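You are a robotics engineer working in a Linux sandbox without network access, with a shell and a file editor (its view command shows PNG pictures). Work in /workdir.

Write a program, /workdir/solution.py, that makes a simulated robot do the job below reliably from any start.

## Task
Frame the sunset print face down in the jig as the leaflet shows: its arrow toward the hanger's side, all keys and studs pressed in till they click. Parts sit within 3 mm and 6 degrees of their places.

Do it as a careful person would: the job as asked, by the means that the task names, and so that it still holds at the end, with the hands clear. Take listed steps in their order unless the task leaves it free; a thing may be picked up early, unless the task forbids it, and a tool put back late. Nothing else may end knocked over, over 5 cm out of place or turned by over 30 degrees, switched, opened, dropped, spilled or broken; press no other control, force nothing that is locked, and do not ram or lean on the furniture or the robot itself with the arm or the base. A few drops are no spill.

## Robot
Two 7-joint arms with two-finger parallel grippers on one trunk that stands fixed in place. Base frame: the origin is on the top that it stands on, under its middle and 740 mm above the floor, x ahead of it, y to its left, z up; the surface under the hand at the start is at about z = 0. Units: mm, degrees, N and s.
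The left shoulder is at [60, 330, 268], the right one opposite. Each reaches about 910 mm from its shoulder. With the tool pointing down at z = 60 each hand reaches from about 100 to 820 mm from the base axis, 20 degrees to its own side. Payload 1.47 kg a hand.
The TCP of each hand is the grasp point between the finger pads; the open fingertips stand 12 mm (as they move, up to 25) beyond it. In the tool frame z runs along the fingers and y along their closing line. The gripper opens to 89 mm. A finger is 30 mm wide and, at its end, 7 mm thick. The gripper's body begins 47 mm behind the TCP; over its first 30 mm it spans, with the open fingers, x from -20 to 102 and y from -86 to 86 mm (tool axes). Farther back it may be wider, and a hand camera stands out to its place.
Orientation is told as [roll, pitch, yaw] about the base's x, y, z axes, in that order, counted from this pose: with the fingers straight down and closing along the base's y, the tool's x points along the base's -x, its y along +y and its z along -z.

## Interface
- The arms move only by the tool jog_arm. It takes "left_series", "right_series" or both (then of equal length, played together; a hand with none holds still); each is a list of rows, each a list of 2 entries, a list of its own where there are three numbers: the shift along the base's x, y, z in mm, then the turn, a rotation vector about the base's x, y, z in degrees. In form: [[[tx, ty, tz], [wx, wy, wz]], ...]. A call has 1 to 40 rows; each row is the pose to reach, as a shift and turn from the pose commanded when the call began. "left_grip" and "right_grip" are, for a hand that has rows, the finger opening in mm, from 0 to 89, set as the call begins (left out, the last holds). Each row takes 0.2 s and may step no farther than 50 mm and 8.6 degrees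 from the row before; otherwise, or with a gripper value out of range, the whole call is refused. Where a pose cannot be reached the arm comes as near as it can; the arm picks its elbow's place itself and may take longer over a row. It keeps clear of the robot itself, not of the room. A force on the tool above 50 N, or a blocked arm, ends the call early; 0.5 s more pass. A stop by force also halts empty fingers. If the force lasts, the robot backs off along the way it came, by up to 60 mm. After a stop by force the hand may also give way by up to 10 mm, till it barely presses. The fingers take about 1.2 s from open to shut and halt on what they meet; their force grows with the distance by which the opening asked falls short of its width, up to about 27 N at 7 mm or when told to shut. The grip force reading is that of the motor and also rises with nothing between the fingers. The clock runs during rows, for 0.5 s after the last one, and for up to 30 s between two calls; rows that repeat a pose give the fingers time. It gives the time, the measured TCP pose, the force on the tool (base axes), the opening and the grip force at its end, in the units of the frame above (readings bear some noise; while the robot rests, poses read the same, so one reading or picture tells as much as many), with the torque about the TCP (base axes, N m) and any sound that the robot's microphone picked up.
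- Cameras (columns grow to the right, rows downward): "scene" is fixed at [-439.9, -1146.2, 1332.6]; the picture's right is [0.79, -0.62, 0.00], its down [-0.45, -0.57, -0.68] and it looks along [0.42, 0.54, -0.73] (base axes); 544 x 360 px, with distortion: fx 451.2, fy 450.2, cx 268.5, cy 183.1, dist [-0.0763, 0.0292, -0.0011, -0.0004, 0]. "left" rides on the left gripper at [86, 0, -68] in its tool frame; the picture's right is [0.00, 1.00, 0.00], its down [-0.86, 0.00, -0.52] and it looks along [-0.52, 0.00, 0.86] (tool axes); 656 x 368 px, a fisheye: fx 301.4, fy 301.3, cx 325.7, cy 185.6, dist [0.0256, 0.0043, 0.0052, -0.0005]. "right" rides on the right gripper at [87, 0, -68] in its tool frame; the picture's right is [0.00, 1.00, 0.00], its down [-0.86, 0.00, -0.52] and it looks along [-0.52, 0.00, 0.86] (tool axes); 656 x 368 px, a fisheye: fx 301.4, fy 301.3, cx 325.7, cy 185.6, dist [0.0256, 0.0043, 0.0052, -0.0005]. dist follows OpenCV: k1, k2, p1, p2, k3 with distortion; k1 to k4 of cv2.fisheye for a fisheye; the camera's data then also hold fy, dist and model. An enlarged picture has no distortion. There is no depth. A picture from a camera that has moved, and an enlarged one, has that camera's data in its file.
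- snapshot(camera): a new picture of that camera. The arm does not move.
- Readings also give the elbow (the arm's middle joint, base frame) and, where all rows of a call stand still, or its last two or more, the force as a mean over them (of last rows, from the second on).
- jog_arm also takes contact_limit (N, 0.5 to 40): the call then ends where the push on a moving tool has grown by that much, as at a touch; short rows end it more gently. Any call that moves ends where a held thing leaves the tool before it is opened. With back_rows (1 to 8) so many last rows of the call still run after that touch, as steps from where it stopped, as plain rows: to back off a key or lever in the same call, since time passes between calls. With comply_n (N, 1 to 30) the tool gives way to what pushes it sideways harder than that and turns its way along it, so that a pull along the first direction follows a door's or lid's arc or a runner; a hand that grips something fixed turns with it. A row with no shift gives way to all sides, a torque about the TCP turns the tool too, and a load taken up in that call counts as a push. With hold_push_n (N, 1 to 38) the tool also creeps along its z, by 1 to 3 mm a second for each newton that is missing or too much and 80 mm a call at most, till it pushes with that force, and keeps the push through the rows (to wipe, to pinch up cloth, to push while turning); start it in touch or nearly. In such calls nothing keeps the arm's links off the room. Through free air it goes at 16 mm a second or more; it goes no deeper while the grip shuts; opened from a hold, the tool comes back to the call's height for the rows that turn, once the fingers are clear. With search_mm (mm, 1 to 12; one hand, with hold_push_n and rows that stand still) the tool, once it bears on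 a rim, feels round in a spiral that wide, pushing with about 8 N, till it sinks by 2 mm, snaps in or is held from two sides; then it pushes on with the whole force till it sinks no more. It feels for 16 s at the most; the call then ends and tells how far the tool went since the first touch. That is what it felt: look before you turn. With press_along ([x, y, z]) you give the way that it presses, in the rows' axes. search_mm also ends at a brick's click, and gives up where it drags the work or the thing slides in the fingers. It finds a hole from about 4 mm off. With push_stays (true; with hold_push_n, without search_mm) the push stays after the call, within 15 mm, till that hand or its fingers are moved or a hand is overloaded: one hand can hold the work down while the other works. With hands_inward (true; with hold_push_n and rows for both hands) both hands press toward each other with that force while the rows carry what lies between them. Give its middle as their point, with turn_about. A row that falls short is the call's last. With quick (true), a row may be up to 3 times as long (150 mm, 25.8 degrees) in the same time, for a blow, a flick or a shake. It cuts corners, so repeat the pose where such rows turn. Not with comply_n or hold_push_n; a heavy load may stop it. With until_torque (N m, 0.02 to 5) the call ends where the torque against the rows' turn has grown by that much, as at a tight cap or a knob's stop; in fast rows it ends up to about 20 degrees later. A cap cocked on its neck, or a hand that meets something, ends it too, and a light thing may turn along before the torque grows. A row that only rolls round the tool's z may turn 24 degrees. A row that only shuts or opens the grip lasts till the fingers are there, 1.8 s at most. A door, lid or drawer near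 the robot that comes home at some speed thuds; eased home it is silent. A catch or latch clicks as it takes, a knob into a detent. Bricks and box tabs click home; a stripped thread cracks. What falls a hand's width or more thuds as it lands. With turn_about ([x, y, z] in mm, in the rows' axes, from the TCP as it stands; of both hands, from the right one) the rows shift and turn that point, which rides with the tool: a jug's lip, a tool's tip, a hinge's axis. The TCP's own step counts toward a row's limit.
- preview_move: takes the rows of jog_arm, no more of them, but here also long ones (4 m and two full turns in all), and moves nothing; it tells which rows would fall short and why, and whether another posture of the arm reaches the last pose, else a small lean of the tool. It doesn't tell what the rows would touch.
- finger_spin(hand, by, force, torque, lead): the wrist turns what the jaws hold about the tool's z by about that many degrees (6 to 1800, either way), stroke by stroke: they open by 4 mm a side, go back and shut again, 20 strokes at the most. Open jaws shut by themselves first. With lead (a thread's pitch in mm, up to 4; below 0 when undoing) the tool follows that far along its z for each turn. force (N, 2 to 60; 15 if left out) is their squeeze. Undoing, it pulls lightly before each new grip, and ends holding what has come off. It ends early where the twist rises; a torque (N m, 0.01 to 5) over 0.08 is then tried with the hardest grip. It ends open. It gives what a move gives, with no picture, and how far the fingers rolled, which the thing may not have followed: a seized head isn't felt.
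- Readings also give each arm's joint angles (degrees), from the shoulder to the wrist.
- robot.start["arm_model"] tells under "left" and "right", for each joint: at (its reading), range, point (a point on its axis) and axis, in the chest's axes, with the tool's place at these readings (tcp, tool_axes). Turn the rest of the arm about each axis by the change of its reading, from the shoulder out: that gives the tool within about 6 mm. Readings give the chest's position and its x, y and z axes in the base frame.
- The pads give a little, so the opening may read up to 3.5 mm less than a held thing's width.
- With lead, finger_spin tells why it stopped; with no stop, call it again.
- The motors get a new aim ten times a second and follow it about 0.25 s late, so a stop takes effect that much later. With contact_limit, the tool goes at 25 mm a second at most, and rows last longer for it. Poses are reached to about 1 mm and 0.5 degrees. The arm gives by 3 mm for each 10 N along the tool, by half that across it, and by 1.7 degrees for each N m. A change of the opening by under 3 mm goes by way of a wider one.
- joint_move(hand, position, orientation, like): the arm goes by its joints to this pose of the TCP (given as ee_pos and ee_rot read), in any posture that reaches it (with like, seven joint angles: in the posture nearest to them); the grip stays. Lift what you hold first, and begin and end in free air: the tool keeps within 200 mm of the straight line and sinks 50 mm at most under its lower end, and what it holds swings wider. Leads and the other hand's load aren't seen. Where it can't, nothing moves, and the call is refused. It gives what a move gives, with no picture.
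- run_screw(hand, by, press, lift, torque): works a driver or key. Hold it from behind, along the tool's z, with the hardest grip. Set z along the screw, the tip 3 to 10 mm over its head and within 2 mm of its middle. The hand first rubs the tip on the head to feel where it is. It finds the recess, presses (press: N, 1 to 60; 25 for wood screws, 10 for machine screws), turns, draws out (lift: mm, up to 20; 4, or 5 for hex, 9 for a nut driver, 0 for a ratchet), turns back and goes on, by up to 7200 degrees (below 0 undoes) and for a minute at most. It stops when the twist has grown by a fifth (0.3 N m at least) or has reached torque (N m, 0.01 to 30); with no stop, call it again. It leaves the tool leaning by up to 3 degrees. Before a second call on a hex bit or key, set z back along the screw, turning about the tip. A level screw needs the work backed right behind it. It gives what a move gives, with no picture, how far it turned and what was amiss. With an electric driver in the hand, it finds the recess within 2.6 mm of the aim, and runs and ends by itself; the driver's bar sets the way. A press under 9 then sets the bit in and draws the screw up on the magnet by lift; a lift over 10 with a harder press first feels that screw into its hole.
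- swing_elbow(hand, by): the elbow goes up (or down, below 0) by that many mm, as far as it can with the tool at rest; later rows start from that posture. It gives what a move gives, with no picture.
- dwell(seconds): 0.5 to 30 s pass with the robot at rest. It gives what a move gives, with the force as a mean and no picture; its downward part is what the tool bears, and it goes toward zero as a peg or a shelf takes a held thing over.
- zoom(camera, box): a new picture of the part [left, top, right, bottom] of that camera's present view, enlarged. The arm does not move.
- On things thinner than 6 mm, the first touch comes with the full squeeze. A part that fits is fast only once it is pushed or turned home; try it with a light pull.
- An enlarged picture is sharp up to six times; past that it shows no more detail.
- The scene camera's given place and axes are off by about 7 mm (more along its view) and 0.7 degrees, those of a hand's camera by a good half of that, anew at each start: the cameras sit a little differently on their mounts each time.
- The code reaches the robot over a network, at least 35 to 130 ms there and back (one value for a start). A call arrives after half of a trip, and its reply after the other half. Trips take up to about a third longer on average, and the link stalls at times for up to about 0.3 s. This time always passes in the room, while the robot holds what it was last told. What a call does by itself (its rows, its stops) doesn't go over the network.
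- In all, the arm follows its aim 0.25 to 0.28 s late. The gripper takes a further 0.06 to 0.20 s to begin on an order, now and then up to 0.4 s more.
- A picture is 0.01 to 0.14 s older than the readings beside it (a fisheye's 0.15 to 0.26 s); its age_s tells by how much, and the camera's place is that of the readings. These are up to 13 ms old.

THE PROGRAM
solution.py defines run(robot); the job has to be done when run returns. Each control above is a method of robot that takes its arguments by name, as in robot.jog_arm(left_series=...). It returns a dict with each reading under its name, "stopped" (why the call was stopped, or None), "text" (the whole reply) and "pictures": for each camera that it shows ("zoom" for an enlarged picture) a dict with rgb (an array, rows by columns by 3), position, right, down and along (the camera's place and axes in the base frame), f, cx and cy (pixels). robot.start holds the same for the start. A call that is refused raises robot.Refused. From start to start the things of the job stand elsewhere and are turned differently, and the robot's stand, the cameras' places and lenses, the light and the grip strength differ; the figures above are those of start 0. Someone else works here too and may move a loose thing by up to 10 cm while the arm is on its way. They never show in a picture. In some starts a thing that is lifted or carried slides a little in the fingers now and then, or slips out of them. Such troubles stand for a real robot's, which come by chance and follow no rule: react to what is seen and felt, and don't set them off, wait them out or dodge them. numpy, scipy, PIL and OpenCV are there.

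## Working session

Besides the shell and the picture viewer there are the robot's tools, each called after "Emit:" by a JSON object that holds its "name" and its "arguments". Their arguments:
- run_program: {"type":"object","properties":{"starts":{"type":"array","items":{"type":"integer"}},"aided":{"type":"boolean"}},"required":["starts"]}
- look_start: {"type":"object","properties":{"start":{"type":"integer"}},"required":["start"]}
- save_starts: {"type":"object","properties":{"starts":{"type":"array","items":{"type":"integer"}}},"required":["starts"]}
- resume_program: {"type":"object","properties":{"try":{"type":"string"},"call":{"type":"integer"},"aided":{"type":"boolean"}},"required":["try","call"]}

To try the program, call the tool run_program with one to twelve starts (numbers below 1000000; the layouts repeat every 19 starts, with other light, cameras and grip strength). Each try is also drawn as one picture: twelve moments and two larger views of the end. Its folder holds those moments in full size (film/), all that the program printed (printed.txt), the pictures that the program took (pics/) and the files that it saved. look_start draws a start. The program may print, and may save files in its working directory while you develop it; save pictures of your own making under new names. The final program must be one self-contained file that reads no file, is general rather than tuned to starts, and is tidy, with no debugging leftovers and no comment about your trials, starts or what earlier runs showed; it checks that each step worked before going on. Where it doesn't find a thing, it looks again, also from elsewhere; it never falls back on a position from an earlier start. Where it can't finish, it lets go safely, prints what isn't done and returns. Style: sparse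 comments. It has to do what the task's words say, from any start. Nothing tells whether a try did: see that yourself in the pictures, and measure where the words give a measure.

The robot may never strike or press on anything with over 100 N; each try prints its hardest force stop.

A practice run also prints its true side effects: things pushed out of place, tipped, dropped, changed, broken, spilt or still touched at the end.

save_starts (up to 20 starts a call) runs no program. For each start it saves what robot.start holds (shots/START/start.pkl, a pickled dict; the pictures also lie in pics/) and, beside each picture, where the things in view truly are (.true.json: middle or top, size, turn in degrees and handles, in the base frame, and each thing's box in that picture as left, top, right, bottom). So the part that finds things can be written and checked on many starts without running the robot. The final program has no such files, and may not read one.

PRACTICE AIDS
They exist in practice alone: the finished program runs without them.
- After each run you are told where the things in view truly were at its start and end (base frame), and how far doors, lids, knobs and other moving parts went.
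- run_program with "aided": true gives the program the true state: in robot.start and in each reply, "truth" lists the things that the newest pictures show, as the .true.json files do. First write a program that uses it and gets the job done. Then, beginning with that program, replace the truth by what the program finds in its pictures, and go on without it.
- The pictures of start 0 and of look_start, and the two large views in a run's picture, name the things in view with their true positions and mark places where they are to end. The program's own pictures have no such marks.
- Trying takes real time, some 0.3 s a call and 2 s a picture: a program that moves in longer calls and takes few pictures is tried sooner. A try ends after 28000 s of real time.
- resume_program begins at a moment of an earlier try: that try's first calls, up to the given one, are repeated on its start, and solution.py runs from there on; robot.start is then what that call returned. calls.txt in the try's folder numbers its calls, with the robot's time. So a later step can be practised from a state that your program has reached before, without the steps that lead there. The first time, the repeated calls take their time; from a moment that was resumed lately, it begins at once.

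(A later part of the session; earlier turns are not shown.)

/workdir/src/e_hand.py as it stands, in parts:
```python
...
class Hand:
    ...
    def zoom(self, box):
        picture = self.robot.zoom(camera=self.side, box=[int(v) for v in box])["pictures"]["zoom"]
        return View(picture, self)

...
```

```bash
cd /workdir && sed -n 1480,1953p solution.py
```

```text
        if share < 0.6:
            raise Trouble("the jig does not look the same from all sides")
        hand.mount, self.bench.jig = mount, jig

    def prepare(self):
        for hand in (self.hand, self.idle):
            hand.go(pose((420, 330 * hand.sign, 340), 180) @ DOWN, rest=0)
        self.use(self.idle)
        while True:
            try:
                views = self.overview()
                self.bench = Bench(views)
                for hand in (self.hand, self.idle):
                    self.use(hand)
                    self.calibrate()
                self.bench.mat = find_mat(views)
                return self.bench.review(views)
            except Trouble:
                self.hand.rise(40)

    def survey(self):
        views = self.overview()
        self.bench.find_jig(views)
        self.bench.loose = []
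        self.bench.review(views)

    def watch(self, points, distance, may_swap=True):
        """Two views of the points from different sides."""
        middle, views, relief = points.mean(0), [], Relief(self.bench.things())

        def stands(hand):
            found = [hand.viewpoint(middle, distance, twist * np.sign(hand.wrist + 0.01), pitch)
                     for pitch in (0, -18, 18, -30) for twist in (55, -55, 25, -25, 95, -95, 0, 140, -140)]
            return sorted((T for T in found if hand.strain(T) < 3), key=lambda T: hand.strain(T) > 1.2)

        if may_swap and not self.load and 2.5 * len(stands(self.hand)) < len(stands(self.idle)):
            self.use(self.idle)
        hand = self.hand
        for T in stands(hand):
            eye = apply(T, hand.mount[:3, 3])
            fresh = all(unit(eye - middle) @ unit(view.camera[:3, 3] - middle) < 0.95 for view in views)
            hidden = any(s.hides(apply(inv(at), [middle]), apply(inv(at), eye), 0) for s, at in self.bench.tall())
            clear = relief.lift(apply(T, self.room_taken(89))) < -10
            if len(views) < 2 and fresh and clear and not hidden and hand.reaches(self.route_to(T, 89)):
                self.travel(T, grip=0 if self.load else 89)
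                views.append(hand.look(points))
                views[-1].blockers += [(self.load.shape, hand.tool @ self.held)] if self.load else []
        if not views and not self.load and may_swap:
            self.use(self.idle)
            return self.watch(points, distance, False)
        if not views:
            raise Trouble("there is no place to look from")
        return views

    def look_round(self, point):
        bench = self.bench
        views = self.watch(point * (1, 1, 0) + block(-135, 135, -135, 135, 10, 20), 290)
        seen = [view for view in views if view.shows(apply(bench.jig, PATCHES[JIG][0][1])).mean() > 0.2]
        if seen:
            jig, share = fit(JIG, bench.jig, seen, reach=6, others=bench.parts())
            if share < 0.35:
                bench.find_jig(self.watch(JIG.box(bench.jig, 100), 340))
            elif norm(between(bench.jig, jig)) > 1.5:
                bench.jig = jig
        bench.review(views, self.load and self.load.shape)

    def inspect(self, thing):
        """Finds out from close by how a thing lies."""
        thing.failures += 1
        views = self.watch(thing.shape.box(thing.T, 22), 170 + thing.shape.radius * 0.8)
        self.bench.loose.remove(thing)
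        found = [other for other in self.bench.review(views) if norm(other.place - thing.place) < 25]
        for other in found:
            other.sure = True
        if not found:
            raise Trouble(f"the {thing.shape.name} is not where it was")

    # ------------------------------------------------------------ taking

    def goals_for(self, thing, slots, relief, spot_count):
        in_jig, spots = slot_goals(thing.shape, slots, self.bench.jig), self.bench.free_spots(thing)[:spot_count]
        return lambda grip: in_jig + mat_goals(thing.shape, grip, spots, relief)

    def choose_plan(self, thing, slots):
        """The easiest plan that the arm can follow."""
        relief, everything, refused = Relief(self.bench.things(thing)), Relief(self.bench.things()), self.failed[:]

        def like_refused(plan, refusals):
            return any(plan.hand is hand and norm(between(T, end @ plan.grip) / (2, 2, 2, 1, 1, 3)) < 8
                       for hand, T in refusals for end in (thing.T, plan.goal.T))

        def cost(plan):
            swap = bool(refused) and plan.hand is not self.hand
            return plan.cost + 0.8 * sum(hand is plan.hand for hand, _ in refused) + 2 * swap

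        for spot_count, limit in ((0, 10), (1, np.inf), (3, np.inf)):
            found = plans(thing, [self.hand, self.idle], relief, self.goals_for(thing, slots, relief, spot_count))
            found = [plan for plan in found if plan.cost < limit]
            for _ in range(14):
                found = list(itertools.dropwhile(lambda plan: like_refused(plan, refused), sorted(found, key=cost)))
                if not found:
                    break
                plan = found[0]
                hand, take, put = plan.hand, thing.T @ plan.grip, plan.goal.T @ plan.grip
                self.use(hand)
                if norm((apply(take, WRIST) - hand.shoulder)[:2]) < 212:
                    self.unwind(20)
                hand.grip(plan.width + 2 * plan.margin)
                there = route(hand, hand.aim, approach(take)[0], everything, self.room_taken()) + [take]
                on = route(hand, take, raised(put, 22), relief, laden(thing.shape, inv(plan.grip), plan.width))
                if not hand.reaches(there):
                    refused.append((hand, take))
                elif not hand.reaches(there + on):
                    refused.append((hand, put))
                else:
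                    return plan
        return None

    def in_fingers(self, view, guesses, enough):
        """Fits the load, which can only slide and turn between the pads."""
        tool = self.hand.tool
        T, share = seek(self.load.shape, [tool @ guess for guess in guesses], [view], enough,
                        slack=(5, 1, 5, 0.5, 8, 0.5), reach=2, axes=tool[:3, :3])
        return inv(tool) @ T, share

    def push_along(self, way, relief):
        """Runs shut fingertips along a way, if a hand can."""
        options = [(hand, [T @ turn @ FINGERTIPS for T in way]) for hand in (self.hand, self.idle) for turn in ACROSS]
        for hand, tools in sorted(options, key=lambda option: max(map(option[0].strain, option[1]))):
            if all(hand.strain(T) < np.inf and relief.lift(apply(T, hand_cloud(0, 0))) < 0.4 for T in tools):
                self.use(hand)
                hand.grip(0)
                over = raised(tools[0], 20)
                if hand.reaches(self.route_to(over) + [tools[0], tools[-1]]):
                    self.travel(over)
                    hand.settle(over, 0.8)
                    hand.feel(tools[0], 2, 1.5)
                    hand.play(tools, contact_limit=7)
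                    hand.rise(30)
                    return True
        return False

    def push(self, thing, ways, relief):
        """Pushes a thing by the first way that has not been tried on it."""
        for way in ways:
            if all(norm(between(way[0], start)) > 8 for start in self.pushed) and self.push_along(way, relief):
                self.pushed.append(way[0])
                moved = between(way[1], self.hand.tool @ inv(FINGERTIPS))[:3] * (1, 1, 0)
                thing.T, thing.sure = shifted(thing.T, moved), False
                return True
        return False

    def loosen(self, thing, relief):
        """For a part that cannot be taken: first a fresh posture and look, then a push."""
        self.dead_ends += 1
        if self.dead_ends > 9:
            raise Lost(f"no way was found to take the {thing.shape.name}")
        stuck = self.dead_ends > 1 or self.failed or not any(grips(thing, relief))
        thing.sure, self.failed = False, []
        self.unwind(10)
        if stuck:
            self.push(thing, sliding_ways(thing, relief, Relief(self.bench.things(*self.bench.loose))), relief)

    def close_on(self, take, plan, relief):
        """A sheet that lies flat is pinched from nearby, with the fingertips on the ground."""
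        hand = self.hand
        hand.settle(take, 0.5)
        if plan.width > 50 and relief.lift(apply(take, finger_cloud(plan.width, 2.5))) > -1:
            hand.grip(plan.width + 4.5)
            hand.feel(raised(take, -1.2), 2, 0.6)
        hand.grip(0)
        hand.play([hand.aim] * 2)
        return abs(hand.opening - plan.width) < 3.5

    def pick(self, thing, slots):
        thing.failures += 1
        relief = Relief(self.bench.things(thing))
        if thing.shape in RAILS and tilt(thing.T) > 35 and self.push(thing, rolling_ways(thing, relief), relief):
            return
        if thing.shape is STUD and abs(thing.T[2, 2]) < 0.99:
            thing.T = thing.T @ pose(yaw=heading(thing.T[2]))
        plan = len(self.failed) < 4 and self.choose_plan(thing, slots)
        if not plan:
            return self.loosen(thing, relief)
        self.failed.append((plan.hand, thing.T @ plan.grip))
        hand, shape, others = plan.hand, thing.shape, self.bench.opaque(thing)
        self.travel(approach(thing.T @ plan.grip)[0])
        score, T = recheck(thing, [hand.look(shape.box(thing.T, 10))], others)
        if score < 0.4:
            thing.sure = False
            raise Trouble(f"the {shape.name} is not as it was")
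        thing.T, take = T, T @ plan.grip

        hand.play(hand.line(approach(take)[1], 10))
        if not hand.feel(take, 4) and norm(between(hand.tool, take)[:3]) > 2.5:
            thing.sure = False
            raise Trouble(f"the fingers did not get down to the {shape.name}")
        if not self.close_on(take, plan, relief):
            thing.sure = False
            hand.grip(plan.width + 2 * plan.margin)
            raise Trouble(f"the fingers did not close on the {shape.name}")

        view = hand.look(shape.box(T, 10))
        score, T = recheck(thing, [view], others)
        self.bench.loose.remove(thing)
        self.load, self.width = Thing(shape, T), plan.width
        self.failed, self.pushed, self.dead_ends = [], [], 0
        self.held = squared(inv(hand.tool) @ (T if score > 0.4 else thing.T), inv(plan.grip))
        self.first_sight = self.held, *self.in_fingers(view, [self.held], 0)
        hand.rise(20)

    # ------------------------------------------------------------ placing

    def check_load(self, view):
        """Follows the load if it has slid since it was taken."""
        held, seen, share = self.first_sight
        turn = 4 if self.load.shape in SOLES else 14
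        steps = [(0, 0, 0), (0, 3, 0), (0, 0, 1), (0, 0, -1), (4, 0, 0), (-4, 0, 0), (0, 6, 0), (0, 3, 2), (0, 3, -2)]
        guesses = [nudged(seen, np.array([x, 0, z, 0, a * turn, 0])) for x, z, a in steps]
        now, now_share = self.in_fingers(view, guesses, 0.8 * share)
        if now_share < 0.45 * share:
            raise Trouble(f"the {self.load.shape.name} has moved in the fingers")
        slide = between(seen, now)
        slide[:3] *= norm(slide[:3]) > 0.8
        slide[3:] *= norm(slide[3:]) > turn / 5
        self.held = nudged(held, slide)

    def let_go(self, T, sure):
        self.hand.grip(self.width + 9)
        self.bench.loose.append(Thing(self.load.shape, T, sure))
        self.load = None
        self.hand.play([self.hand.aim] * (1 if sure else 5))
        self.hand.rise(25)

    def deliver(self, stage):
        hand, shape, relief = self.hand, self.load.shape, Relief(self.bench.things())
        slots = self.bench.open_slots(shape) if shape is stage and self.load.failures < 2 else []
        self.load.failures += 1
        grip = inv(self.held)
        options = []
        for goal in self.goals_for(self.load, slots, relief, 3)(grip):
            tool = raised(goal.T, goal.fall) @ grip
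            cost = placing_costs(goal._replace(fall=goal.fall + 1), grip, self.width, relief)[0] + hand.strain(tool)
            if cost < np.inf and relief.lift(apply(tool, hand_cloud(self.width, 4.5))) < 1.5:
                rank = next((k // 2 for k, slot in enumerate(slots) if slot is goal.slot), 8)
                options.append((cost + abs(hand.twist(tool) - hand.wrist) / 200 + 2.5 * rank, goal))
        for _, goal in sorted(options, key=lambda option: option[0])[:30]:
            up = release_height(goal, grip, self.width, relief)[0]
            hover = raised(goal.T @ grip, hover_height(shape))
            if hand.reaches(self.route_to(hover) + [raised(goal.T @ grip, up)]):
                self.travel(hover)
                return self.put_down(goal, relief) if goal.slot is None else self.insert(goal)
        self.lower_load()

    def lower_load(self):
        """Puts the load down right where it is."""
        lowest = apply(self.hand.aim, self.room_taken())[:, 2].min()
        self.hand.feel(raised(self.hand.aim, -lowest), 4, 5)
        self.let_go(self.hand.tool @ self.held, False)

    def put_down(self, goal, relief):
        grip = inv(self.held)
        self.hand.feel(raised(goal.T @ grip, release_height(goal, grip, self.width, relief)[0]), 3, 2)
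        self.let_go(goal.T, False)

    def insert(self, goal):
        hand, shape, bench = self.hand, self.load.shape, self.bench
        view = hand.look(shape.box(raised(goal.T, hover_height(shape) / 2), 32))
        self.check_load(view)
        view.blockers.append((shape, hand.tool @ self.held))
        jig, share = bench.jig_as_seen(view, framed=shape not in RAILS)
        if share < 0.3:
            raise Trouble("the jig is not where it was")
        up = release_height(goal, inv(self.held), self.width, Relief(bench.things()))[0]
        entry = jig @ inv(bench.jig) @ goal.T
        if shape in RAILS or norm(between(goal.T, entry)) > 2:
            bench.jig = jig
        ways = {LONG_RAIL: self.lay_long_rail, SHORT_RAIL: self.lay_short_rail, KEY: self.plug_in, STUD: self.plug_in}
        try:
            ways.get(shape, self.lay_sheet)(entry, up)
        except Slip:
            pass
        self.let_go(jig @ goal.slot, True)

    def lay_long_rail(self, entry, up):
        """Lowers one end, slides it to its stop, lowers the other end and slides the rail outward."""
        hand, (x, y) = self.hand, entry[:3, :2].T
        level, tipped = (entry @ pose((102, 2, up - 7), pitch=pitch) @ pose((-105, 0, 9)) @ inv(self.held)
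                         for pitch in (0, 3))
        hand.play(hand.line(raised(tipped, 14), 3) + [raised(tipped, 14)])
        if not hand.feel(tipped, 3, 2):
            raise Trouble("the long rail does not go in")
        hand.feel(shifted(hand.aim, 5.5 * x), 2.5, 0.7)
        hand.feel(raised(nudged(hand.aim, between(tipped, level)), -2), 8, 1.5)
        hand.feel(shifted(hand.aim, -3.5 * y), 3, 0.7)

    def lay_short_rail(self, entry, up):
        """Pushes the mitres together above the stops, eases off and goes down."""
        hand, y, tool = self.hand, entry[:3, 1], entry @ inv(self.held)
        hand.play([shifted(raised(tool, hover_height(SHORT_RAIL)), -3 * y)] * 2)
        hand.feel(shifted(raised(tool, 9), -3 * y), 3)
        for ease in (0.8, 0.3, 1.4, 0):
            hand.settle(shifted(raised(tool, 9), -2 * y), 0.6)
            hand.feel(shifted(hand.aim, 5 * y), 6, 0.7)
            hand.settle(shifted(raised(tool, 9), y * (y @ between(tool, hand.tool)[:3] - ease)), 0.35)
            hand.feel(raised(hand.aim, up - 9), 5, 1)
            if hand.tool[2, 3] < tool[2, 3] + up + 2.5:
                return hand.feel(shifted(raised(tool, up), -0.5 * y), 3, 0.7)
        raise Trouble("the short rail does not go in")

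    def lay_sheet(self, entry, up):
        """Dips the low end into the frame and slides it to the rail."""
        hand, tool = self.hand, entry @ inv(self.held)
        x, y = entry[:3, :2].T * (1, 1, 0) * -np.sign(entry[2, 0])
        hand.play([shifted(raised(tool, hover_height(PANE)), -2 * x)] * 2)
        hand.feel(shifted(raised(tool, 5), -2 * x), 3)
        for aside in (0, 0.8, -0.8, 1.6, -1.6):
            hand.settle(shifted(raised(tool, 5), aside * y - 2 * x), 0.35)
            hand.feel(raised(hand.aim, up - 5), 2, 1)
            if hand.tool[2, 3] < tool[2, 3] + up + 1.5:
                return hand.feel(shifted(hand.aim, 4.5 * x), 2.5, 0.8)
        raise Trouble(f"the {self.load.shape.name} does not go in")

    def plug_in(self, entry, up):
        """Starts a key or stud in its hole."""
        hand, tool = self.hand, entry @ inv(self.held)
        for search in (2.5, 4):
            hand.settle(raised(tool, 13), 0.35)
            hand.clicked = False
            hand.feel(raised(tool, up), 5, 1)
            if hand.tool[2, 3] > tool[2, 3] + 9:
                hand.play([hand.aim] * 4, hold_push_n=8, search_mm=search)
            if hand.tool[2, 3] < tool[2, 3] + 9:
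                return
            hand.rise(12)
        raise Trouble(f"the {self.load.shape.name} does not go in")

    def point_at(self, place, every, relief, opening=0):
        """Brings the fingertips over a place, turned by a multiple of every; gives the pose at which they reach it."""
        hand = self.hand
        top = min((place @ pose((0, 0, finger_reach(opening)), turn) @ DOWN for turn in range(0, 360, every)),
                  key=lambda T: abs(hand.twist(T) - hand.wrist) / 30 + min(hand.strain(T), 50)
                  + 100 * (relief.lift(apply(T, hand_cloud(opening, 0))) > 1))
        self.travel(raised(top, 16), grip=opening)
        hand.settle(raised(top, 16), 0.8)
        return top

    def shove_in(self, thing, relief, all_round):
        """Slides the fingertips over the rails to the opening, to push in a sheet that rests on them."""
        hand, places = self.hand, (55, -55) if all_round else (0,)
        for x, y, turn in [(0, 78.5, 90), (0, 78.5, 270)] + [(x, 28.5, turn) for turn in (0, 180) for x in places]:
            side = self.bench.jig @ pose(yaw=turn) @ pose((x, y, RAIL_TOP))
            over = 0 if all_round else apply(inv(side) @ thing.T, thing.shape.corners)[:, 1].max()
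            if all_round:
                hand.feel(raised(self.point_at(side @ pose((0, 16, 0)), 180, relief), -3), 2, 1.5)
            elif over > 4:
                hand.feel(self.point_at(side @ pose((0, 16 + over, 1.2)), 180, relief), 2, 1.5)
            else:
                continue
            hand.feel(shifted(hand.aim, -(11.5 + over) * side[:3, 1]), 6, 1.5)
            hand.rise(20)

    def secure(self, thing, slot):
        """Feels whether a part lies all the way down, and presses keys and studs till they click."""
        hand, shape, bench = self.hand, thing.shape, self.bench
        self.jammed, place = slot, bench.jig @ slot
        relief = Relief(bench.things(thing))

        def press(force, depth):
            hand.feel(raised(top, -depth), force, 1)
            return hand.tool[2, 3] - top[2, 3]

        for attempt in range(3 if shape in SHEETS else 1):
            if shape in SHEETS:
                self.shove_in(thing, relief, attempt > 0)
            top = self.point_at(raised(place, shape.corners[:, 2].max()), 180 if shape in SOLES else 30, relief,
                                opening=36 if shape is MOUNT else 0)
            proud = press(2, 4)
            for force in (5, 10, 20) if shape in (KEY, STUD) else ():
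                if -1.3 < proud < 9 and (proud > 1.3 or not hand.clicked):
                    proud = press(force, 16)
            hand.rise(45)
            if proud < 1.3:
                break
        if abs(proud) > 1.3:
            thing.sure = False
            raise Trouble(f"the {shape.name} is not seated")
        if shape in RAILS:
            score, thing.T = recheck(Thing(shape, place), [hand.look(shape.box(place, 15))], bench.opaque(thing))
            if score < 0.35 or not sits_in(thing, place):
                thing.sure = False
                raise Trouble(f"the {shape.name} is out of place")
        bench.loose.remove(thing)
        bench.fitted.append((shape, slot))

    # ------------------------------------------------------------ the order of work

    def step(self, shape):
        bench, slots = self.bench, self.bench.open_slots(shape)
        self.unwind(105 if self.load else 65)
        if self.load:
            return self.deliver(shape)
        for thing, slot in itertools.product(bench.lying(shape), slots):
            if slot is not self.jammed and sits_in(thing, bench.jig @ slot):
                return self.secure(thing, slot)
        if not bench.lying(shape):
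            return self.survey()

        def on_jig(thing):
            points = apply(inv(bench.jig) @ thing.T, SOLES.get(thing.shape, thing.shape.corners))
            return (abs(points[:, :2]) < (120, 70)).all(1).any()

        thing = min(bench.lying(shape) + [other for other in bench.loose if on_jig(other)],
                    key=lambda t: (t.failures, not on_jig(t), not t.sure, norm(t.place - bench.jig[:3, 3])))
        near = [other for other in bench.loose if other.failures < thing.failures - 1
                and thing.shape.gap(apply(inv(thing.T) @ other.T, other.shape.corners)).min() < 25]
        thing = near[0] if near else thing
        if not thing.sure:
            return self.inspect(thing)
        self.jammed = None
        self.pick(thing, slots[:2] if thing.shape is shape else [])

    def retreat(self):
        """Draws the hand up and, from a tight spot, toward the middle of the table."""
        hand = self.hand
        hand.rise(35)
        if hand.strain(hand.aim) > 2.5:
            inward = np.array([350, 60 * hand.sign, 0]) - hand.aim[:3, 3] * (1, 1, 0)
            hand.play(hand.line(self.route_to(shifted(hand.aim, 140 * unit(inward)))[0], 15))
            hand.play(hand.line(shifted(hand.aim, 140 * unit(inward)), 20))

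    def recover(self):
        point = apply(self.hand.tool, (0, 0, 25))
        if self.load and self.hand.opening < self.width - 4:
            self.load = None
        try:
            self.retreat()
            self.look_round(point)
        except Slip:
            self.load = None
        except (Trouble, self.robot.Refused):
            self.hand.rise(20)

    def assemble(self):
        self.prepare()
        for shape in SLOTS:
            for _ in range(25 + 10 * len(SLOTS[shape])):
                try:
                    self.step(shape)
                except (Trouble, self.robot.Refused) as trouble:
                    print(f"Looking again: {trouble}.")
                    self.recover()
                if not self.bench.open_slots(shape):
                    break
            else:
                raise Lost("it would not go into its place")

    def withdraw(self):
        for action in (lambda: self.load and self.lower_load(), lambda: self.hand.rise(30), self.park):
            try:
                action()
            except (Trouble, self.robot.Refused) as trouble:
                print(f"While withdrawing: {trouble}.")


def run(robot):
    job = Job(robot)
    try:
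        job.assemble()
        print("The print is framed.")
    except (Lost, Trouble, robot.Refused) as reason:
        left = [shape.name for shape in SLOTS for _ in (job.bench.open_slots(shape) if job.bench else SLOTS[shape])]
        print(f"Not done: {', '.join(left)}. Stopped at the first of these, as {reason}.")
    job.withdraw()
```

```bash
cd /workdir && cat runs/025_start182/calls.txt | tr '\n' ';'; echo; ls -la --time-style=full-iso runs/025_start182 runs/025_start182/pics | head -60; ls -la --time-style=full-iso runs/025_start18*/film.png; cat dev/off.py; head -60 runs/024_start163/calls.txt | tr '\n' ';'
```

```text
1 4.4 s jog_arm;2 5.8 s jog_arm;3 10.2 s jog_arm;4 11.6 s jog_arm;5 14.6 s jog_arm;6 17.8 s jog_arm;7 17.8 s zoom;8 17.9 s zoom;9 21.2 s jog_arm;10 21.3 s zoom;11 21.4 s zoom;12 24.9 s jog_arm;13 29.5 s jog_arm;14 29.6 s zoom;15 29.7 s zoom;16 32.9 s jog_arm;17 33.0 s zoom;18 33.1 s zoom;19 41.5 s jog_arm;20 41.5 s zoom;21 45.6 s jog_arm;22 45.7 s zoom;23 51.3 s jog_arm;24 51.4 s zoom;25 56.3 s jog_arm;26 59.1 s jog_arm;27 59.1 s zoom;28 62.5 s jog_arm;29 63.8 s joint_move;30 66.7 s jog_arm;31 72.0 s jog_arm;32 72.1 s zoom;33 75.8 s jog_arm;34 75.9 s zoom;35 79.6 s jog_arm;36 79.7 s zoom;37 84.6 s jog_arm;38 87.4 s jog_arm;39 87.5 s zoom;
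runs/025_start182:
total 1632
drwxr-xr-x   4 agent agent    4096 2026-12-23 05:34:38.315455725 +0000 .
drwxr-xr-x 122 agent agent    4096 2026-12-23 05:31:00.255465518 +0000 ..
-rw-r--r--   1 agent agent     646 1970-01-01 00:00:00.000000000 +0000 calls.txt
drwxr-xr-x   2 agent agent    4096 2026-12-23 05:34:37.879455745 +0000 film
-rw-r--r--   1 agent agent 1554901 1970-01-01 00:00:00.000000000 +0000 film.png
drwxr-xr-x   2 agent agent    4096 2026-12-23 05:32:45.675638605 +0000 pics
-rw-r--r--   1 agent agent       0 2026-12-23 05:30:25.271570331 +0000 printed.txt
-rw-r--r--   1 agent agent   92498 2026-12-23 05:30:24.733814481 +0000 solution.py

runs/025_start182/pics:
total 8580
drwxr-xr-x 2 agent agent   4096 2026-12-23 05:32:45.675638605 +0000 .
drwxr-xr-x 4 agent agent   4096 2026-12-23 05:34:38.315455725 +0000 ..
-rw-r--r-- 1 agent agent    263 1970-01-01 00:00:00.000000000 +0000 000_left.json
-rw-r--r-- 1 agent agent 308722 1970-01-01 00:00:00.000000000 +0000 000_left.png
-rw-r--r-- 1 agent agent    270 1970-01-01 00:00:00.000000000 +0000 000_right.json
-rw-r--r-- 1 agent agent 296614 1970-01-01 00:00:00.000000000 +0000 000_right.png
-rw-r--r-- 1 agent agent    275 1970-01-01 00:00:00.000000000 +0000 000_scene.json
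-rw-r--r-- 1 agent agent 267967 1970-01-01 00:00:00.000000000 +0000 000_scene.png
-rw-r--r-- 1 agent agent    194 1970-01-01 00:00:00.000000000 +0000 010_zoom.json
-rw-r--r-- 1 agent agent 488661 1970-01-01 00:00:00.000000000 +0000 010_zoom.png
-rw-r--r-- 1 agent agent    193 1970-01-01 00:00:00.000000000 +0000 011_zoom.json
-rw-r--r-- 1 agent agent 465168 1970-01-01 00:00:00.000000000 +0000 011_zoom.png
-rw-r--r-- 1 agent agent    194 1970-01-01 00:00:00.000000000 +0000 013_zoom.json
-rw-r--r-- 1 agent agent 471837 1970-01-01 00:00:00.000000000 +0000 013_zoom.png
-rw-r--r-- 1 agent agent    195 1970-01-01 00:00:00.000000000 +0000 014_zoom.json
-rw-r--r-- 1 agent agent 478167 1970-01-01 00:00:00.000000000 +0000 014_zoom.png
-rw-r--r-- 1 agent agent    193 1970-01-01 00:00:00.000000000 +0000 018_zoom.json
-rw-r--r-- 1 agent agent 483038 1970-01-01 00:00:00.000000000 +0000 018_zoom.png
-rw-r--r-- 1 agent agent    191 1970-01-01 00:00:00.000000000 +0000 019_zoom.json
-rw-r--r-- 1 agent agent 522845 1970-01-01 00:00:00.000000000 +0000 019_zoom.png
-rw-r--r-- 1 agent agent    196 1970-01-01 00:00:00.000000000 +0000 022_zoom.json
-rw-r--r-- 1 agent agent 461590 1970-01-01 00:00:00.000000000 +0000 022_zoom.png
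-rw-r--r-- 1 agent agent    194 1970-01-01 00:00:00.000000000 +0000 023_zoom.json
-rw-r--r-- 1 agent agent 479417 1970-01-01 00:00:00.000000000 +0000 023_zoom.png
-rw-r--r-- 1 agent agent    195 1970-01-01 00:00:00.000000000 +0000 026_zoom.json
-rw-r--r-- 1 agent agent 480495 1970-01-01 00:00:00.000000000 +0000 026_zoom.png
-rw-r--r-- 1 agent agent    196 1970-01-01 00:00:00.000000000 +0000 028_zoom.json
-rw-r--r-- 1 agent agent 494483 1970-01-01 00:00:00.000000000 +0000 028_zoom.png
-rw-r--r-- 1 agent agent    196 1970-01-01 00:00:00.000000000 +0000 031_zoom.json
-rw-r--r-- 1 agent agent 508044 1970-01-01 00:00:00.000000000 +0000 031_zoom.png
-rw-r--r-- 1 agent agent    196 1970-01-01 00:00:00.000000000 +0000 035_zoom.json
-rw-r--r-- 1 agent agent 502524 1970-01-01 00:00:00.000000000 +0000 035_zoom.png
-rw-r--r-- 1 agent agent    193 1970-01-01 00:00:00.000000000 +0000 042_zoom.json
-rw-r--r-- 1 agent agent 467509 1970-01-01 00:00:00.000000000 +0000 042_zoom.png
-rw-r--r-- 1 agent agent    195 1970-01-01 00:00:00.000000000 +0000 044_zoom.json
-rw-r--r-- 1 agent agent 472124 1970-01-01 00:00:00.000000000 +0000 044_zoom.png
-rw-r--r-- 1 agent agent    197 1970-01-01 00:00:00.000000000 +0000 047_zoom.json
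-rw-r--r-- 1 agent agent 502381 1970-01-01 00:00:00.000000000 +0000 047_zoom.png
-rw-r--r-- 1 agent agent    196 1970-01-01 00:00:00.000000000 +0000 051_zoom.json
-rw-r--r-- 1 agent agent 505351 1970-01-01 00:00:00.000000000 +0000 051_zoom.png
-rw-r--r-- 1 agent agent 1616612 1970-01-01 00:00:00.000000000 +0000 runs/025_start180/film.png
-rw-r--r-- 1 agent agent 1626885 1970-01-01 00:00:00.000000000 +0000 runs/025_start181/film.png
-rw-r--r-- 1 agent agent 1554901 1970-01-01 00:00:00.000000000 +0000 runs/025_start182/film.png
-rw-r--r-- 1 agent agent 1539889 1970-01-01 00:00:00.000000000 +0000 runs/025_start183/film.png
-rw-r--r-- 1 agent agent 1601898 1970-01-01 00:00:00.000000000 +0000 runs/025_start184/film.png
-rw-r--r-- 1 agent agent 1564814 1970-01-01 00:00:00.000000000 +0000 runs/025_start185/film.png
-rw-r--r-- 1 agent agent 1492576 1970-01-01 00:00:00.000000000 +0000 runs/025_start186/film.png
import sys,glob,pickle,types,os
os.chdir('/workdir')
for _f in sorted(glob.glob('src/*.py')): exec(compile(open(_f).read(),_f,'exec'))
np.set_printoptions(precision=2,suppress=True,linewidth=170)
def load(s):
    d=pickle.load(open(sorted(glob.glob(f'runs/00[67]_start{s}/views.pkl'))[-1],'rb'))
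    H={k:types.SimpleNamespace(mount=d['mount'][k],side=k) for k in('left','right')}
    V=[]
    for v in d['V']:
        p=dict(v['pic']); p['rgb']=cv2.imdecode(p['rgb'],1); h=H[v['side']]; h.tool=v['tool']; h.opening=v['opening']
        w=View(p,h); w.tag=v['tag']; w.raw=p['rgb']; V.append(w)
    return H,V,d['truth']
def calib(H,V,tr,verbose=False):
    t=[t for t in tr if t['name']=='framing jig'][0]; out={}
    for k,h in H.items():
        m0=h.mount; h.mount,J,q=calibrate(h,pose((*t['centre'][:2],21),t['yaw']),[v for v in V if v.hand is h and v.tag in('jig','survey') and v.shows(apply(pose((*t['centre'][:2],22),t['yaw']),prism(rectangle(-110,110,-60,60),7))).sum()>=2])
        out[k]=J
        if verbose: print(k[0],between(np.eye(4),inv(m0)@h.mount),between(pose((*t['centre'][:2],21),t['yaw']),J),round(q,2))
    return out
def draw(v,things,im=None,others=(),col=(0,255,0)):
    im=np.uint8(v.rgb).copy() if im is None else im
    for shape,T in things:
        p,_=shape.outline(apply(inv(T),v.camera[:3,3])); p=apply(T,p)
        if len(p):
            for u in v.pixels(p[v.shows(p,others)]): cv2.circle(im,tuple(int(c) for c in np.round(u*16)),16,col,-1,cv2.LINE_AA,4)
    return im
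def mont(ims,cols,sc=1,out='/tmp/a.png'):
    ims=[cv2.resize(i,None,fx=sc,fy=sc,interpolation=cv2.INTER_AREA) for i in ims]
    h=max(i.shape[0] for i in ims); w=max(i.shape[1] for i in ims)
    W=np.zeros((h*((len(ims)+cols-1)//cols),w*cols,3),np.uint8)
    for k,i in enumerate(ims): W[h*(k//cols):h*(k//cols)+i.shape[0],w*(k%cols):w*(k%cols)+i.shape[1]]=i if i.ndim==3 else i[...,None]
    cv2.imwrite(out,W[...,::-1])
def ortho(v,T,x0,x1,y0,y1,z,res):
    X,Y=np.meshgrid(np.arange(x0,x1,1/res),np.arange(y1,y0,-1/res))
    return np.uint8(sample(v.rgb,v.pixels(apply(T,np.dstack([X,Y,X*0+z])))))
def yawof(T): return heading(T[:3,0])
STARTS=[0,2,3,4,5,6,8,9,11,12,17]
def full(s):
    H,V,tr=load(s); f=f'/tmp/cal{s}.pk'
    if not os.path.exists(f): J=calib(H,V,tr); pickle.dump((J,{k:h.mount for k,h in H.items()}),open(f,'wb'))
    J,m=pickle.load(open(f,'rb'))
    for k in H: H[k].mount=m[k]
    sv=[v for v in V if v.tag=='survey']
    for h in H.values(): learn_grey(h,[v for v in sv if v.hand is h])
    return H,V,tr,J,sv
def views(run):
    d=sorted(glob.glob(f'runs/{run}*'))[-1] if not os.path.isdir(f'runs/{run}') else f'runs/{run}'
    V=[]; f=open(d+'/views.pk','rb')
    while True:
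        try: v=pickle.load(f)
        except EOFError: break
        V.append(v)
    class L:
        def __len__(s): return len(V)
        def __getitem__(s,i):
            v=V[i]; p=dict(v['pic']); p['rgb']=cv2.imdecode(p['rgb'],1)
            w=View(p,types.SimpleNamespace(mount=v['mount'],side=v['side'],tool=v['tool'],opening=v['opening'],grey=v['grey'])); w.raw=p['rgb']; w.pic=p; return w
    return L()
def P(T): return np.r_[T[:3,3],Rotation.from_matrix(T[:3,:3]).as_euler('xyz',degrees=True)[::-1]]
def fake(side):
    h=Hand.__new__(Hand); h.side=side; h.sign=1 if side=='left' else -1; h.shoulder=np.array([60.,330*h.sign,0]); h.aim=pose((400,0,100),180)@DOWN; h.wrist=0; return h
def bench_of(run):
    SH={s.name:s for s in SLOTS}; f=f'/tmp/bench_{run}.pk'
    if not os.path.exists(f):
        V=views(run); sv=[V[i] for i in range(8)]; fin={}
        import re
        side=None
        for l in open(f'runs/{run}/log.txt'):
            m=re.match(r'   #\d+ t\d+ ([lr]) ',l)
            if m: side={'l':'left','r':'right'}[m[1]]
            m=re.match(r'=calibrate -> \[\[(.*?)\]',l)
            if m: p=np.array(m[1].split(),float); fin[side]=pose(p[:3],*p[3:])
        for v in sv:
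            g=next(V[i].hand for i in range(8,16,4) if V[i].hand.side==v.hand.side); v.hand.mount=fin[v.hand.side]; v.hand.grey=g.grey
        b=Bench(sv); b.review(sv); pickle.dump((b.mat,b.jig,[(t.shape.name,t.T,t.sure) for t in b.loose]),open(f,'wb'))
    M,J,L=pickle.load(open(f,'rb'))
    b=Bench.__new__(Bench); b.mat=M; b.jig=J; b.fitted=[]; b.loose=[Thing(SH[n],T,u) for n,T,u in L]; return b
1 4.4 s jog_arm;2 5.8 s jog_arm;3 10.3 s jog_arm;4 11.7 s jog_arm;5 14.8 s jog_arm;6 18.1 s jog_arm;7 18.2 s zoom;8 18.4 s zoom;9 21.7 s jog_arm;10 21.9 s zoom;11 22.1 s zoom;12 25.6 s jog_arm;13 30.3 s jog_arm;14 30.4 s zoom;15 30.6 s zoom;16 33.9 s jog_arm;17 34.0 s zoom;18 34.2 s zoom;19 41.8 s jog_arm;20 41.9 s zoom;21 46.1 s jog_arm;22 46.2 s zoom;23 51.8 s jog_arm;24 52.0 s zoom;25 57.0 s jog_arm;26 59.9 s jog_arm;27 60.0 s zoom;28 64.2 s jog_arm;29 69.6 s jog_arm;30 69.7 s zoom;31 73.5 s jog_arm;32 73.7 s zoom;33 77.5 s jog_arm;34 77.7 s zoom;35 82.8 s jog_arm;36 85.6 s jog_arm;37 85.7 s zoom;38 117.4 s jog_arm;39 117.5 s preview_move;40 117.7 s preview_move;41 121.4 s jog_arm;42 121.5 s zoom;43 122.9 s jog_arm;44 124.9 s jog_arm;45 125.8 s jog_arm;46 126.6 s jog_arm;47 128.0 s jog_arm;48 129.1 s jog_arm;49 129.2 s zoom;50 131.3 s jog_arm;51 131.9 s preview_move;52 135.7 s jog_arm;53 135.8 s zoom;54 137.4 s jog_arm;55 139.6 s jog_arm;56 141.9 s jog_arm;57 143.7 s jog_arm;58 145.3 s jog_arm;59 146.6 s jog_arm;60 147.4 s jog_arm;
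```

```bash
cd /workdir && free -m; cat /sys/fs/cgroup/memory.max /sys/fs/cgroup/memory.peak /sys/fs/cgroup/memory.events 2>&1; ls /sys/fs/cgroup | head -30; dmesg 2>&1 | tail -20; df -h /tmp /workdir; du -sh /tmp /workdir; ulimit -a | head -20; cat runs/025_start182/pics/010_zoom.json; cat runs/025_start182/pics/000_left.json
```

```text
               total        used        free      shared  buff/cache   available
Mem:            3984         353        3543          13         322        3631
Swap:              0           0           0
cat: /sys/fs/cgroup/memory.max: No such file or directory
cat: /sys/fs/cgroup/memory.peak: No such file or directory
cat: /sys/fs/cgroup/memory.events: No such file or directory
blkio
cpu
cpuacct
cpuset
devices
freezer
memory
pids
systemd
unified
bash: line 210: dmesg: command not found
Filesystem      Size  Used Avail Use% Mounted on
/dev/vda        252G  9.6G   72G  12% /
/dev/vda        252G  9.6G   72G  12% /
4.7M	/tmp
8.3G	/workdir
real-time non-blocking time  (microseconds, -R) unlimited
core file size              (blocks, -c) 0
data seg size               (kbytes, -d) unlimited
scheduling priority                 (-e) 0
file size                   (blocks, -f) unlimited
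pending signals                     (-i) 15872
max locked memory           (kbytes, -l) 8192
max memory size             (kbytes, -m) unlimited
open files                          (-n) 20000
pipe size                (512 bytes, -p) 8
POSIX message queues         (bytes, -q) 819200
real-time priority                  (-r) 0
stack size                  (kbytes, -s) 8192
cpu time                   (seconds, -t) unlimited
max user processes                  (-u) 15872
virtual memory              (kbytes, -v) unlimited
file locks                          (-x) unlimited
{"position": [507.4, -198.1, 438.2], "right": [0.0017, -1.0, -0.001], "down": [-0.9123, -0.0019, 0.4096], "along": [-0.4096, 0.0002, -0.9123], "f": 613.4, "cx": 609.0, "cy": 528.3, "age_s": 0.2}{"position": [263.8, 174.1, 408.5], "right": [0.0013, 1.0, 0.001], "down": [0.856, -0.0016, 0.517], "along": [0.517, 0.0001, -0.856], "f": 301.4, "cx": 325.7, "cy": 185.6, "fy": 301.3, "dist": [0.0256, 0.0043, 0.0052, -0.0005], "model": "fisheye", "age_s": 0.242}du: cannot read directory '/tmp/bash_tool_7edd1d91-e10c-4ae6-8410-8d8c3c947b6a': Permission denied
```

View /workdir/runs/025_start178/film.png

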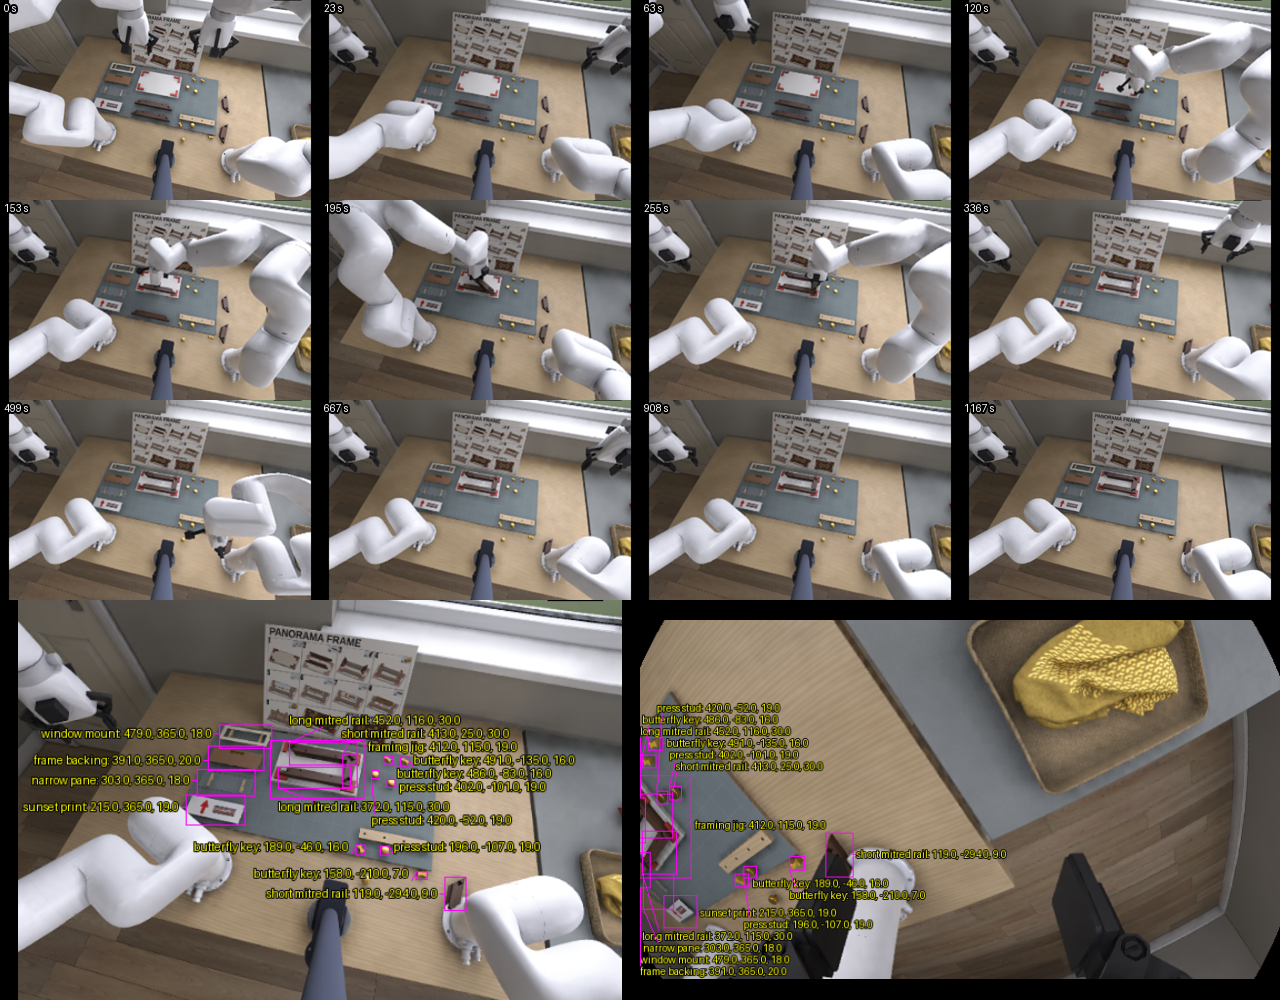

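```bash
cd /workdir && tail -n +130 runs/025_start178/calls.txt | awk '{printf "%s %s %s; ", $1,$2,substr($4,1,4)}'; ls runs/025_start178/pics/*.png | wc -l
```

```text
130 255.3 jog_; 131 257.6 jog_; 132 258.4 jog_; 133 259.1 jog_; 134 259.9 jog_; 135 262.3 jog_; 136 263.1 jog_; 137 264.2 jog_; 138 265.0 jog_; 139 266.8 jog_; 140 270.1 jog_; 141 270.9 jog_; 142 271.6 jog_; 143 275.8 jog_; 144 277.6 jog_; 145 277.7 zoom; 146 281.7 jog_; 147 282.9 join; 148 284.2 jog_; 149 284.3 prev; 150 284.4 prev; 151 285.2 jog_; 152 285.3 prev; 153 285.4 prev; 154 289.4 jog_; 155 289.5 zoom; 156 291.4 jog_; 157 291.7 prev; 158 295.7 jog_; 159 295.8 zoom; 160 296.0 prev; 161 301.2 jog_; 162 301.3 zoom; 163 336.5 jog_; 164 336.5 zoom; 165 336.6 zoom; 166 339.9 jog_; 167 340.0 zoom; 168 340.1 zoom; 169 343.2 jog_; 170 348.7 jog_; 171 348.8 zoom; 172 348.9 zoom; 173 352.1 jog_; 174 352.2 zoom; 175 352.5 zoom; 176 374.6 jog_; 177 374.6 zoom; 178 374.7 zoom; 179 378.1 jog_; 180 378.1 zoom; 181 378.2 zoom; 182 381.9 jog_; 183 386.8 jog_; 184 386.9 zoom; 185 386.9 zoom; 186 390.2 jog_; 187 390.3 zoom; 188 390.4 zoom; 189 416.6 prev; 190 421.2 jog_; 191 421.2 zoom; 192 421.4 prev; 193 426.9 jog_; 194 427.0 zoom; 195 457.4 jog_; 196 457.7 prev; 197 462.7 jog_; 198 462.8 zoom; 199 463.0 prev; 200 468.5 jog_; 201 468.6 zoom; 202 498.6 prev; 203 501.9 jog_; 204 501.9 zoom; 205 502.1 prev; 206 507.6 jog_; 207 507.6 zoom; 208 537.6 jog_; 209 537.9 prev; 210 541.2 jog_; 211 541.2 zoom; 212 541.4 prev; 213 546.8 jog_; 214 546.9 zoom; 215 575.3 prev; 216 580.3 jog_; 217 580.4 zoom; 218 580.6 prev; 219 586.0 jog_; 220 586.1 zoom; 221 621.0 jog_; 222 622.1 join; 223 622.6 prev; 224 626.7 jog_; 225 626.7 zoom; 226 626.9 prev; 227 632.4 jog_; 228 632.5 zoom; 229 667.4 jog_; 230 668.3 join; 231 668.7 prev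; 232 672.8 jog_; 233 672.8 zoom; 234 673.0 prev; 235 678.5 jog_; 236 678.6 zoom; 237 713.5 jog_; 238 714.4 join; 239 714.8 prev; 240 718.8 jog_; 241 718.9 zoom; 242 719.1 prev; 243 724.6 jog_; 244 724.6 zoom; 245 759.6 jog_; 246 760.4 join; 247 760.9 prev; 248 765.0 jog_; 249 765.0 zoom; 250 765.2 prev; 251 770.6 jog_; 252 770.6 zoom; 253 805.6 jog_; 254 806.4 join; 255 808.0 jog_; 256 808.2 prev; 257 811.1 jog_; 258 812.6 jog_; 259 813.0 prev; 260 816.0 jog_; 261 817.2 join; 262 817.6 prev; 263 824.3 jog_; 264 824.4 zoom; 265 824.5 prev; 266 828.1 jog_; 267 828.2 zoom; 268 860.0 jog_; 269 860.2 prev; 270 860.3 prev; 271 865.4 jog_; 272 868.4 jog_; 273 868.4 zoom; 274 868.6 prev; 275 874.3 jog_; 276 874.3 zoom; 277 900.8 jog_; 278 900.9 zoom; 279 901.0 zoom; 280 904.2 jog_; 281 904.3 zoom; 282 904.4 zoom; 283 907.8 jog_; 284 913.3 jog_; 285 913.3 zoom; 286 913.4 zoom; 287 916.7 jog_; 288 916.8 zoom; 289 916.9 zoom; 290 934.3 prev; 291 938.6 jog_; 292 938.6 zoom; 293 938.8 prev; 294 944.3 jog_; 295 944.3 zoom; 296 979.3 jog_; 297 980.6 join; 298 980.9 prev; 299 985.0 jog_; 300 985.0 zoom; 301 985.2 prev; 302 990.6 jog_; 303 990.7 zoom; 304 1024.7 jog_; 305 1025.6 join; 306 1026.1 prev; 307 1030.1 jog_; 308 1030.2 zoom; 309 1030.4 prev; 310 1035.8 jog_; 311 1035.9 zoom; 312 1070.8 jog_; 313 1071.7 join; 314 1072.1 prev; 315 1076.2 jog_; 316 1076.2 zoom; 317 1076.3 prev; 318 1081.8 jog_; 319 1081.8 zoom; 320 1116.8 jog_; 321 1117.7 join; 322 1118.0 prev; 323 1122.1 jog_; 324 1122.1 zoom; 325 1122.3 prev; 326 1127.7 jog_; 327 1127.8 zoom; 328 1159.5 jog_; 329 1167.3 jog_; 90
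```

```bash
cd /workdir && cat > /tmp/m.py <<'E'
import cv2,glob,sys,numpy as np
fs=sorted(glob.glob('runs/025_start178/pics/*zoom.png'))
print(len(fs)); 
sel=fs[-16:-14]+fs[-4:]
sel=[fs[i] for i in (47,48,49,50,-2,-1)]
ims=[cv2.resize(cv2.imread(f),(420,420)) for f in sel]
print(sel, cv2.imread(sel[0]).shape)
cv2.imwrite('/tmp/a.png',np.vstack([np.hstack(ims[:3]),np.hstack(ims[3:])]))
E
python3 /tmp/m.py; ls runs/025_start178/film
```

```text
87
['runs/025_start178/pics/223_zoom.png', 'runs/025_start178/pics/226_zoom.png', 'runs/025_start178/pics/231_zoom.png', 'runs/025_start178/pics/234_zoom.png', 'runs/025_start178/pics/370_zoom.png', 'runs/025_start178/pics/373_zoom.png'] (656, 656, 3)
00_0s.png
01_23s.png
02_63s.png
03_120s.png
04_153s.png
05_195s.png
06_255s.png
07_336s.png
08_499s.png
09_667s.png
10_908s.png
11_1167s.png
```

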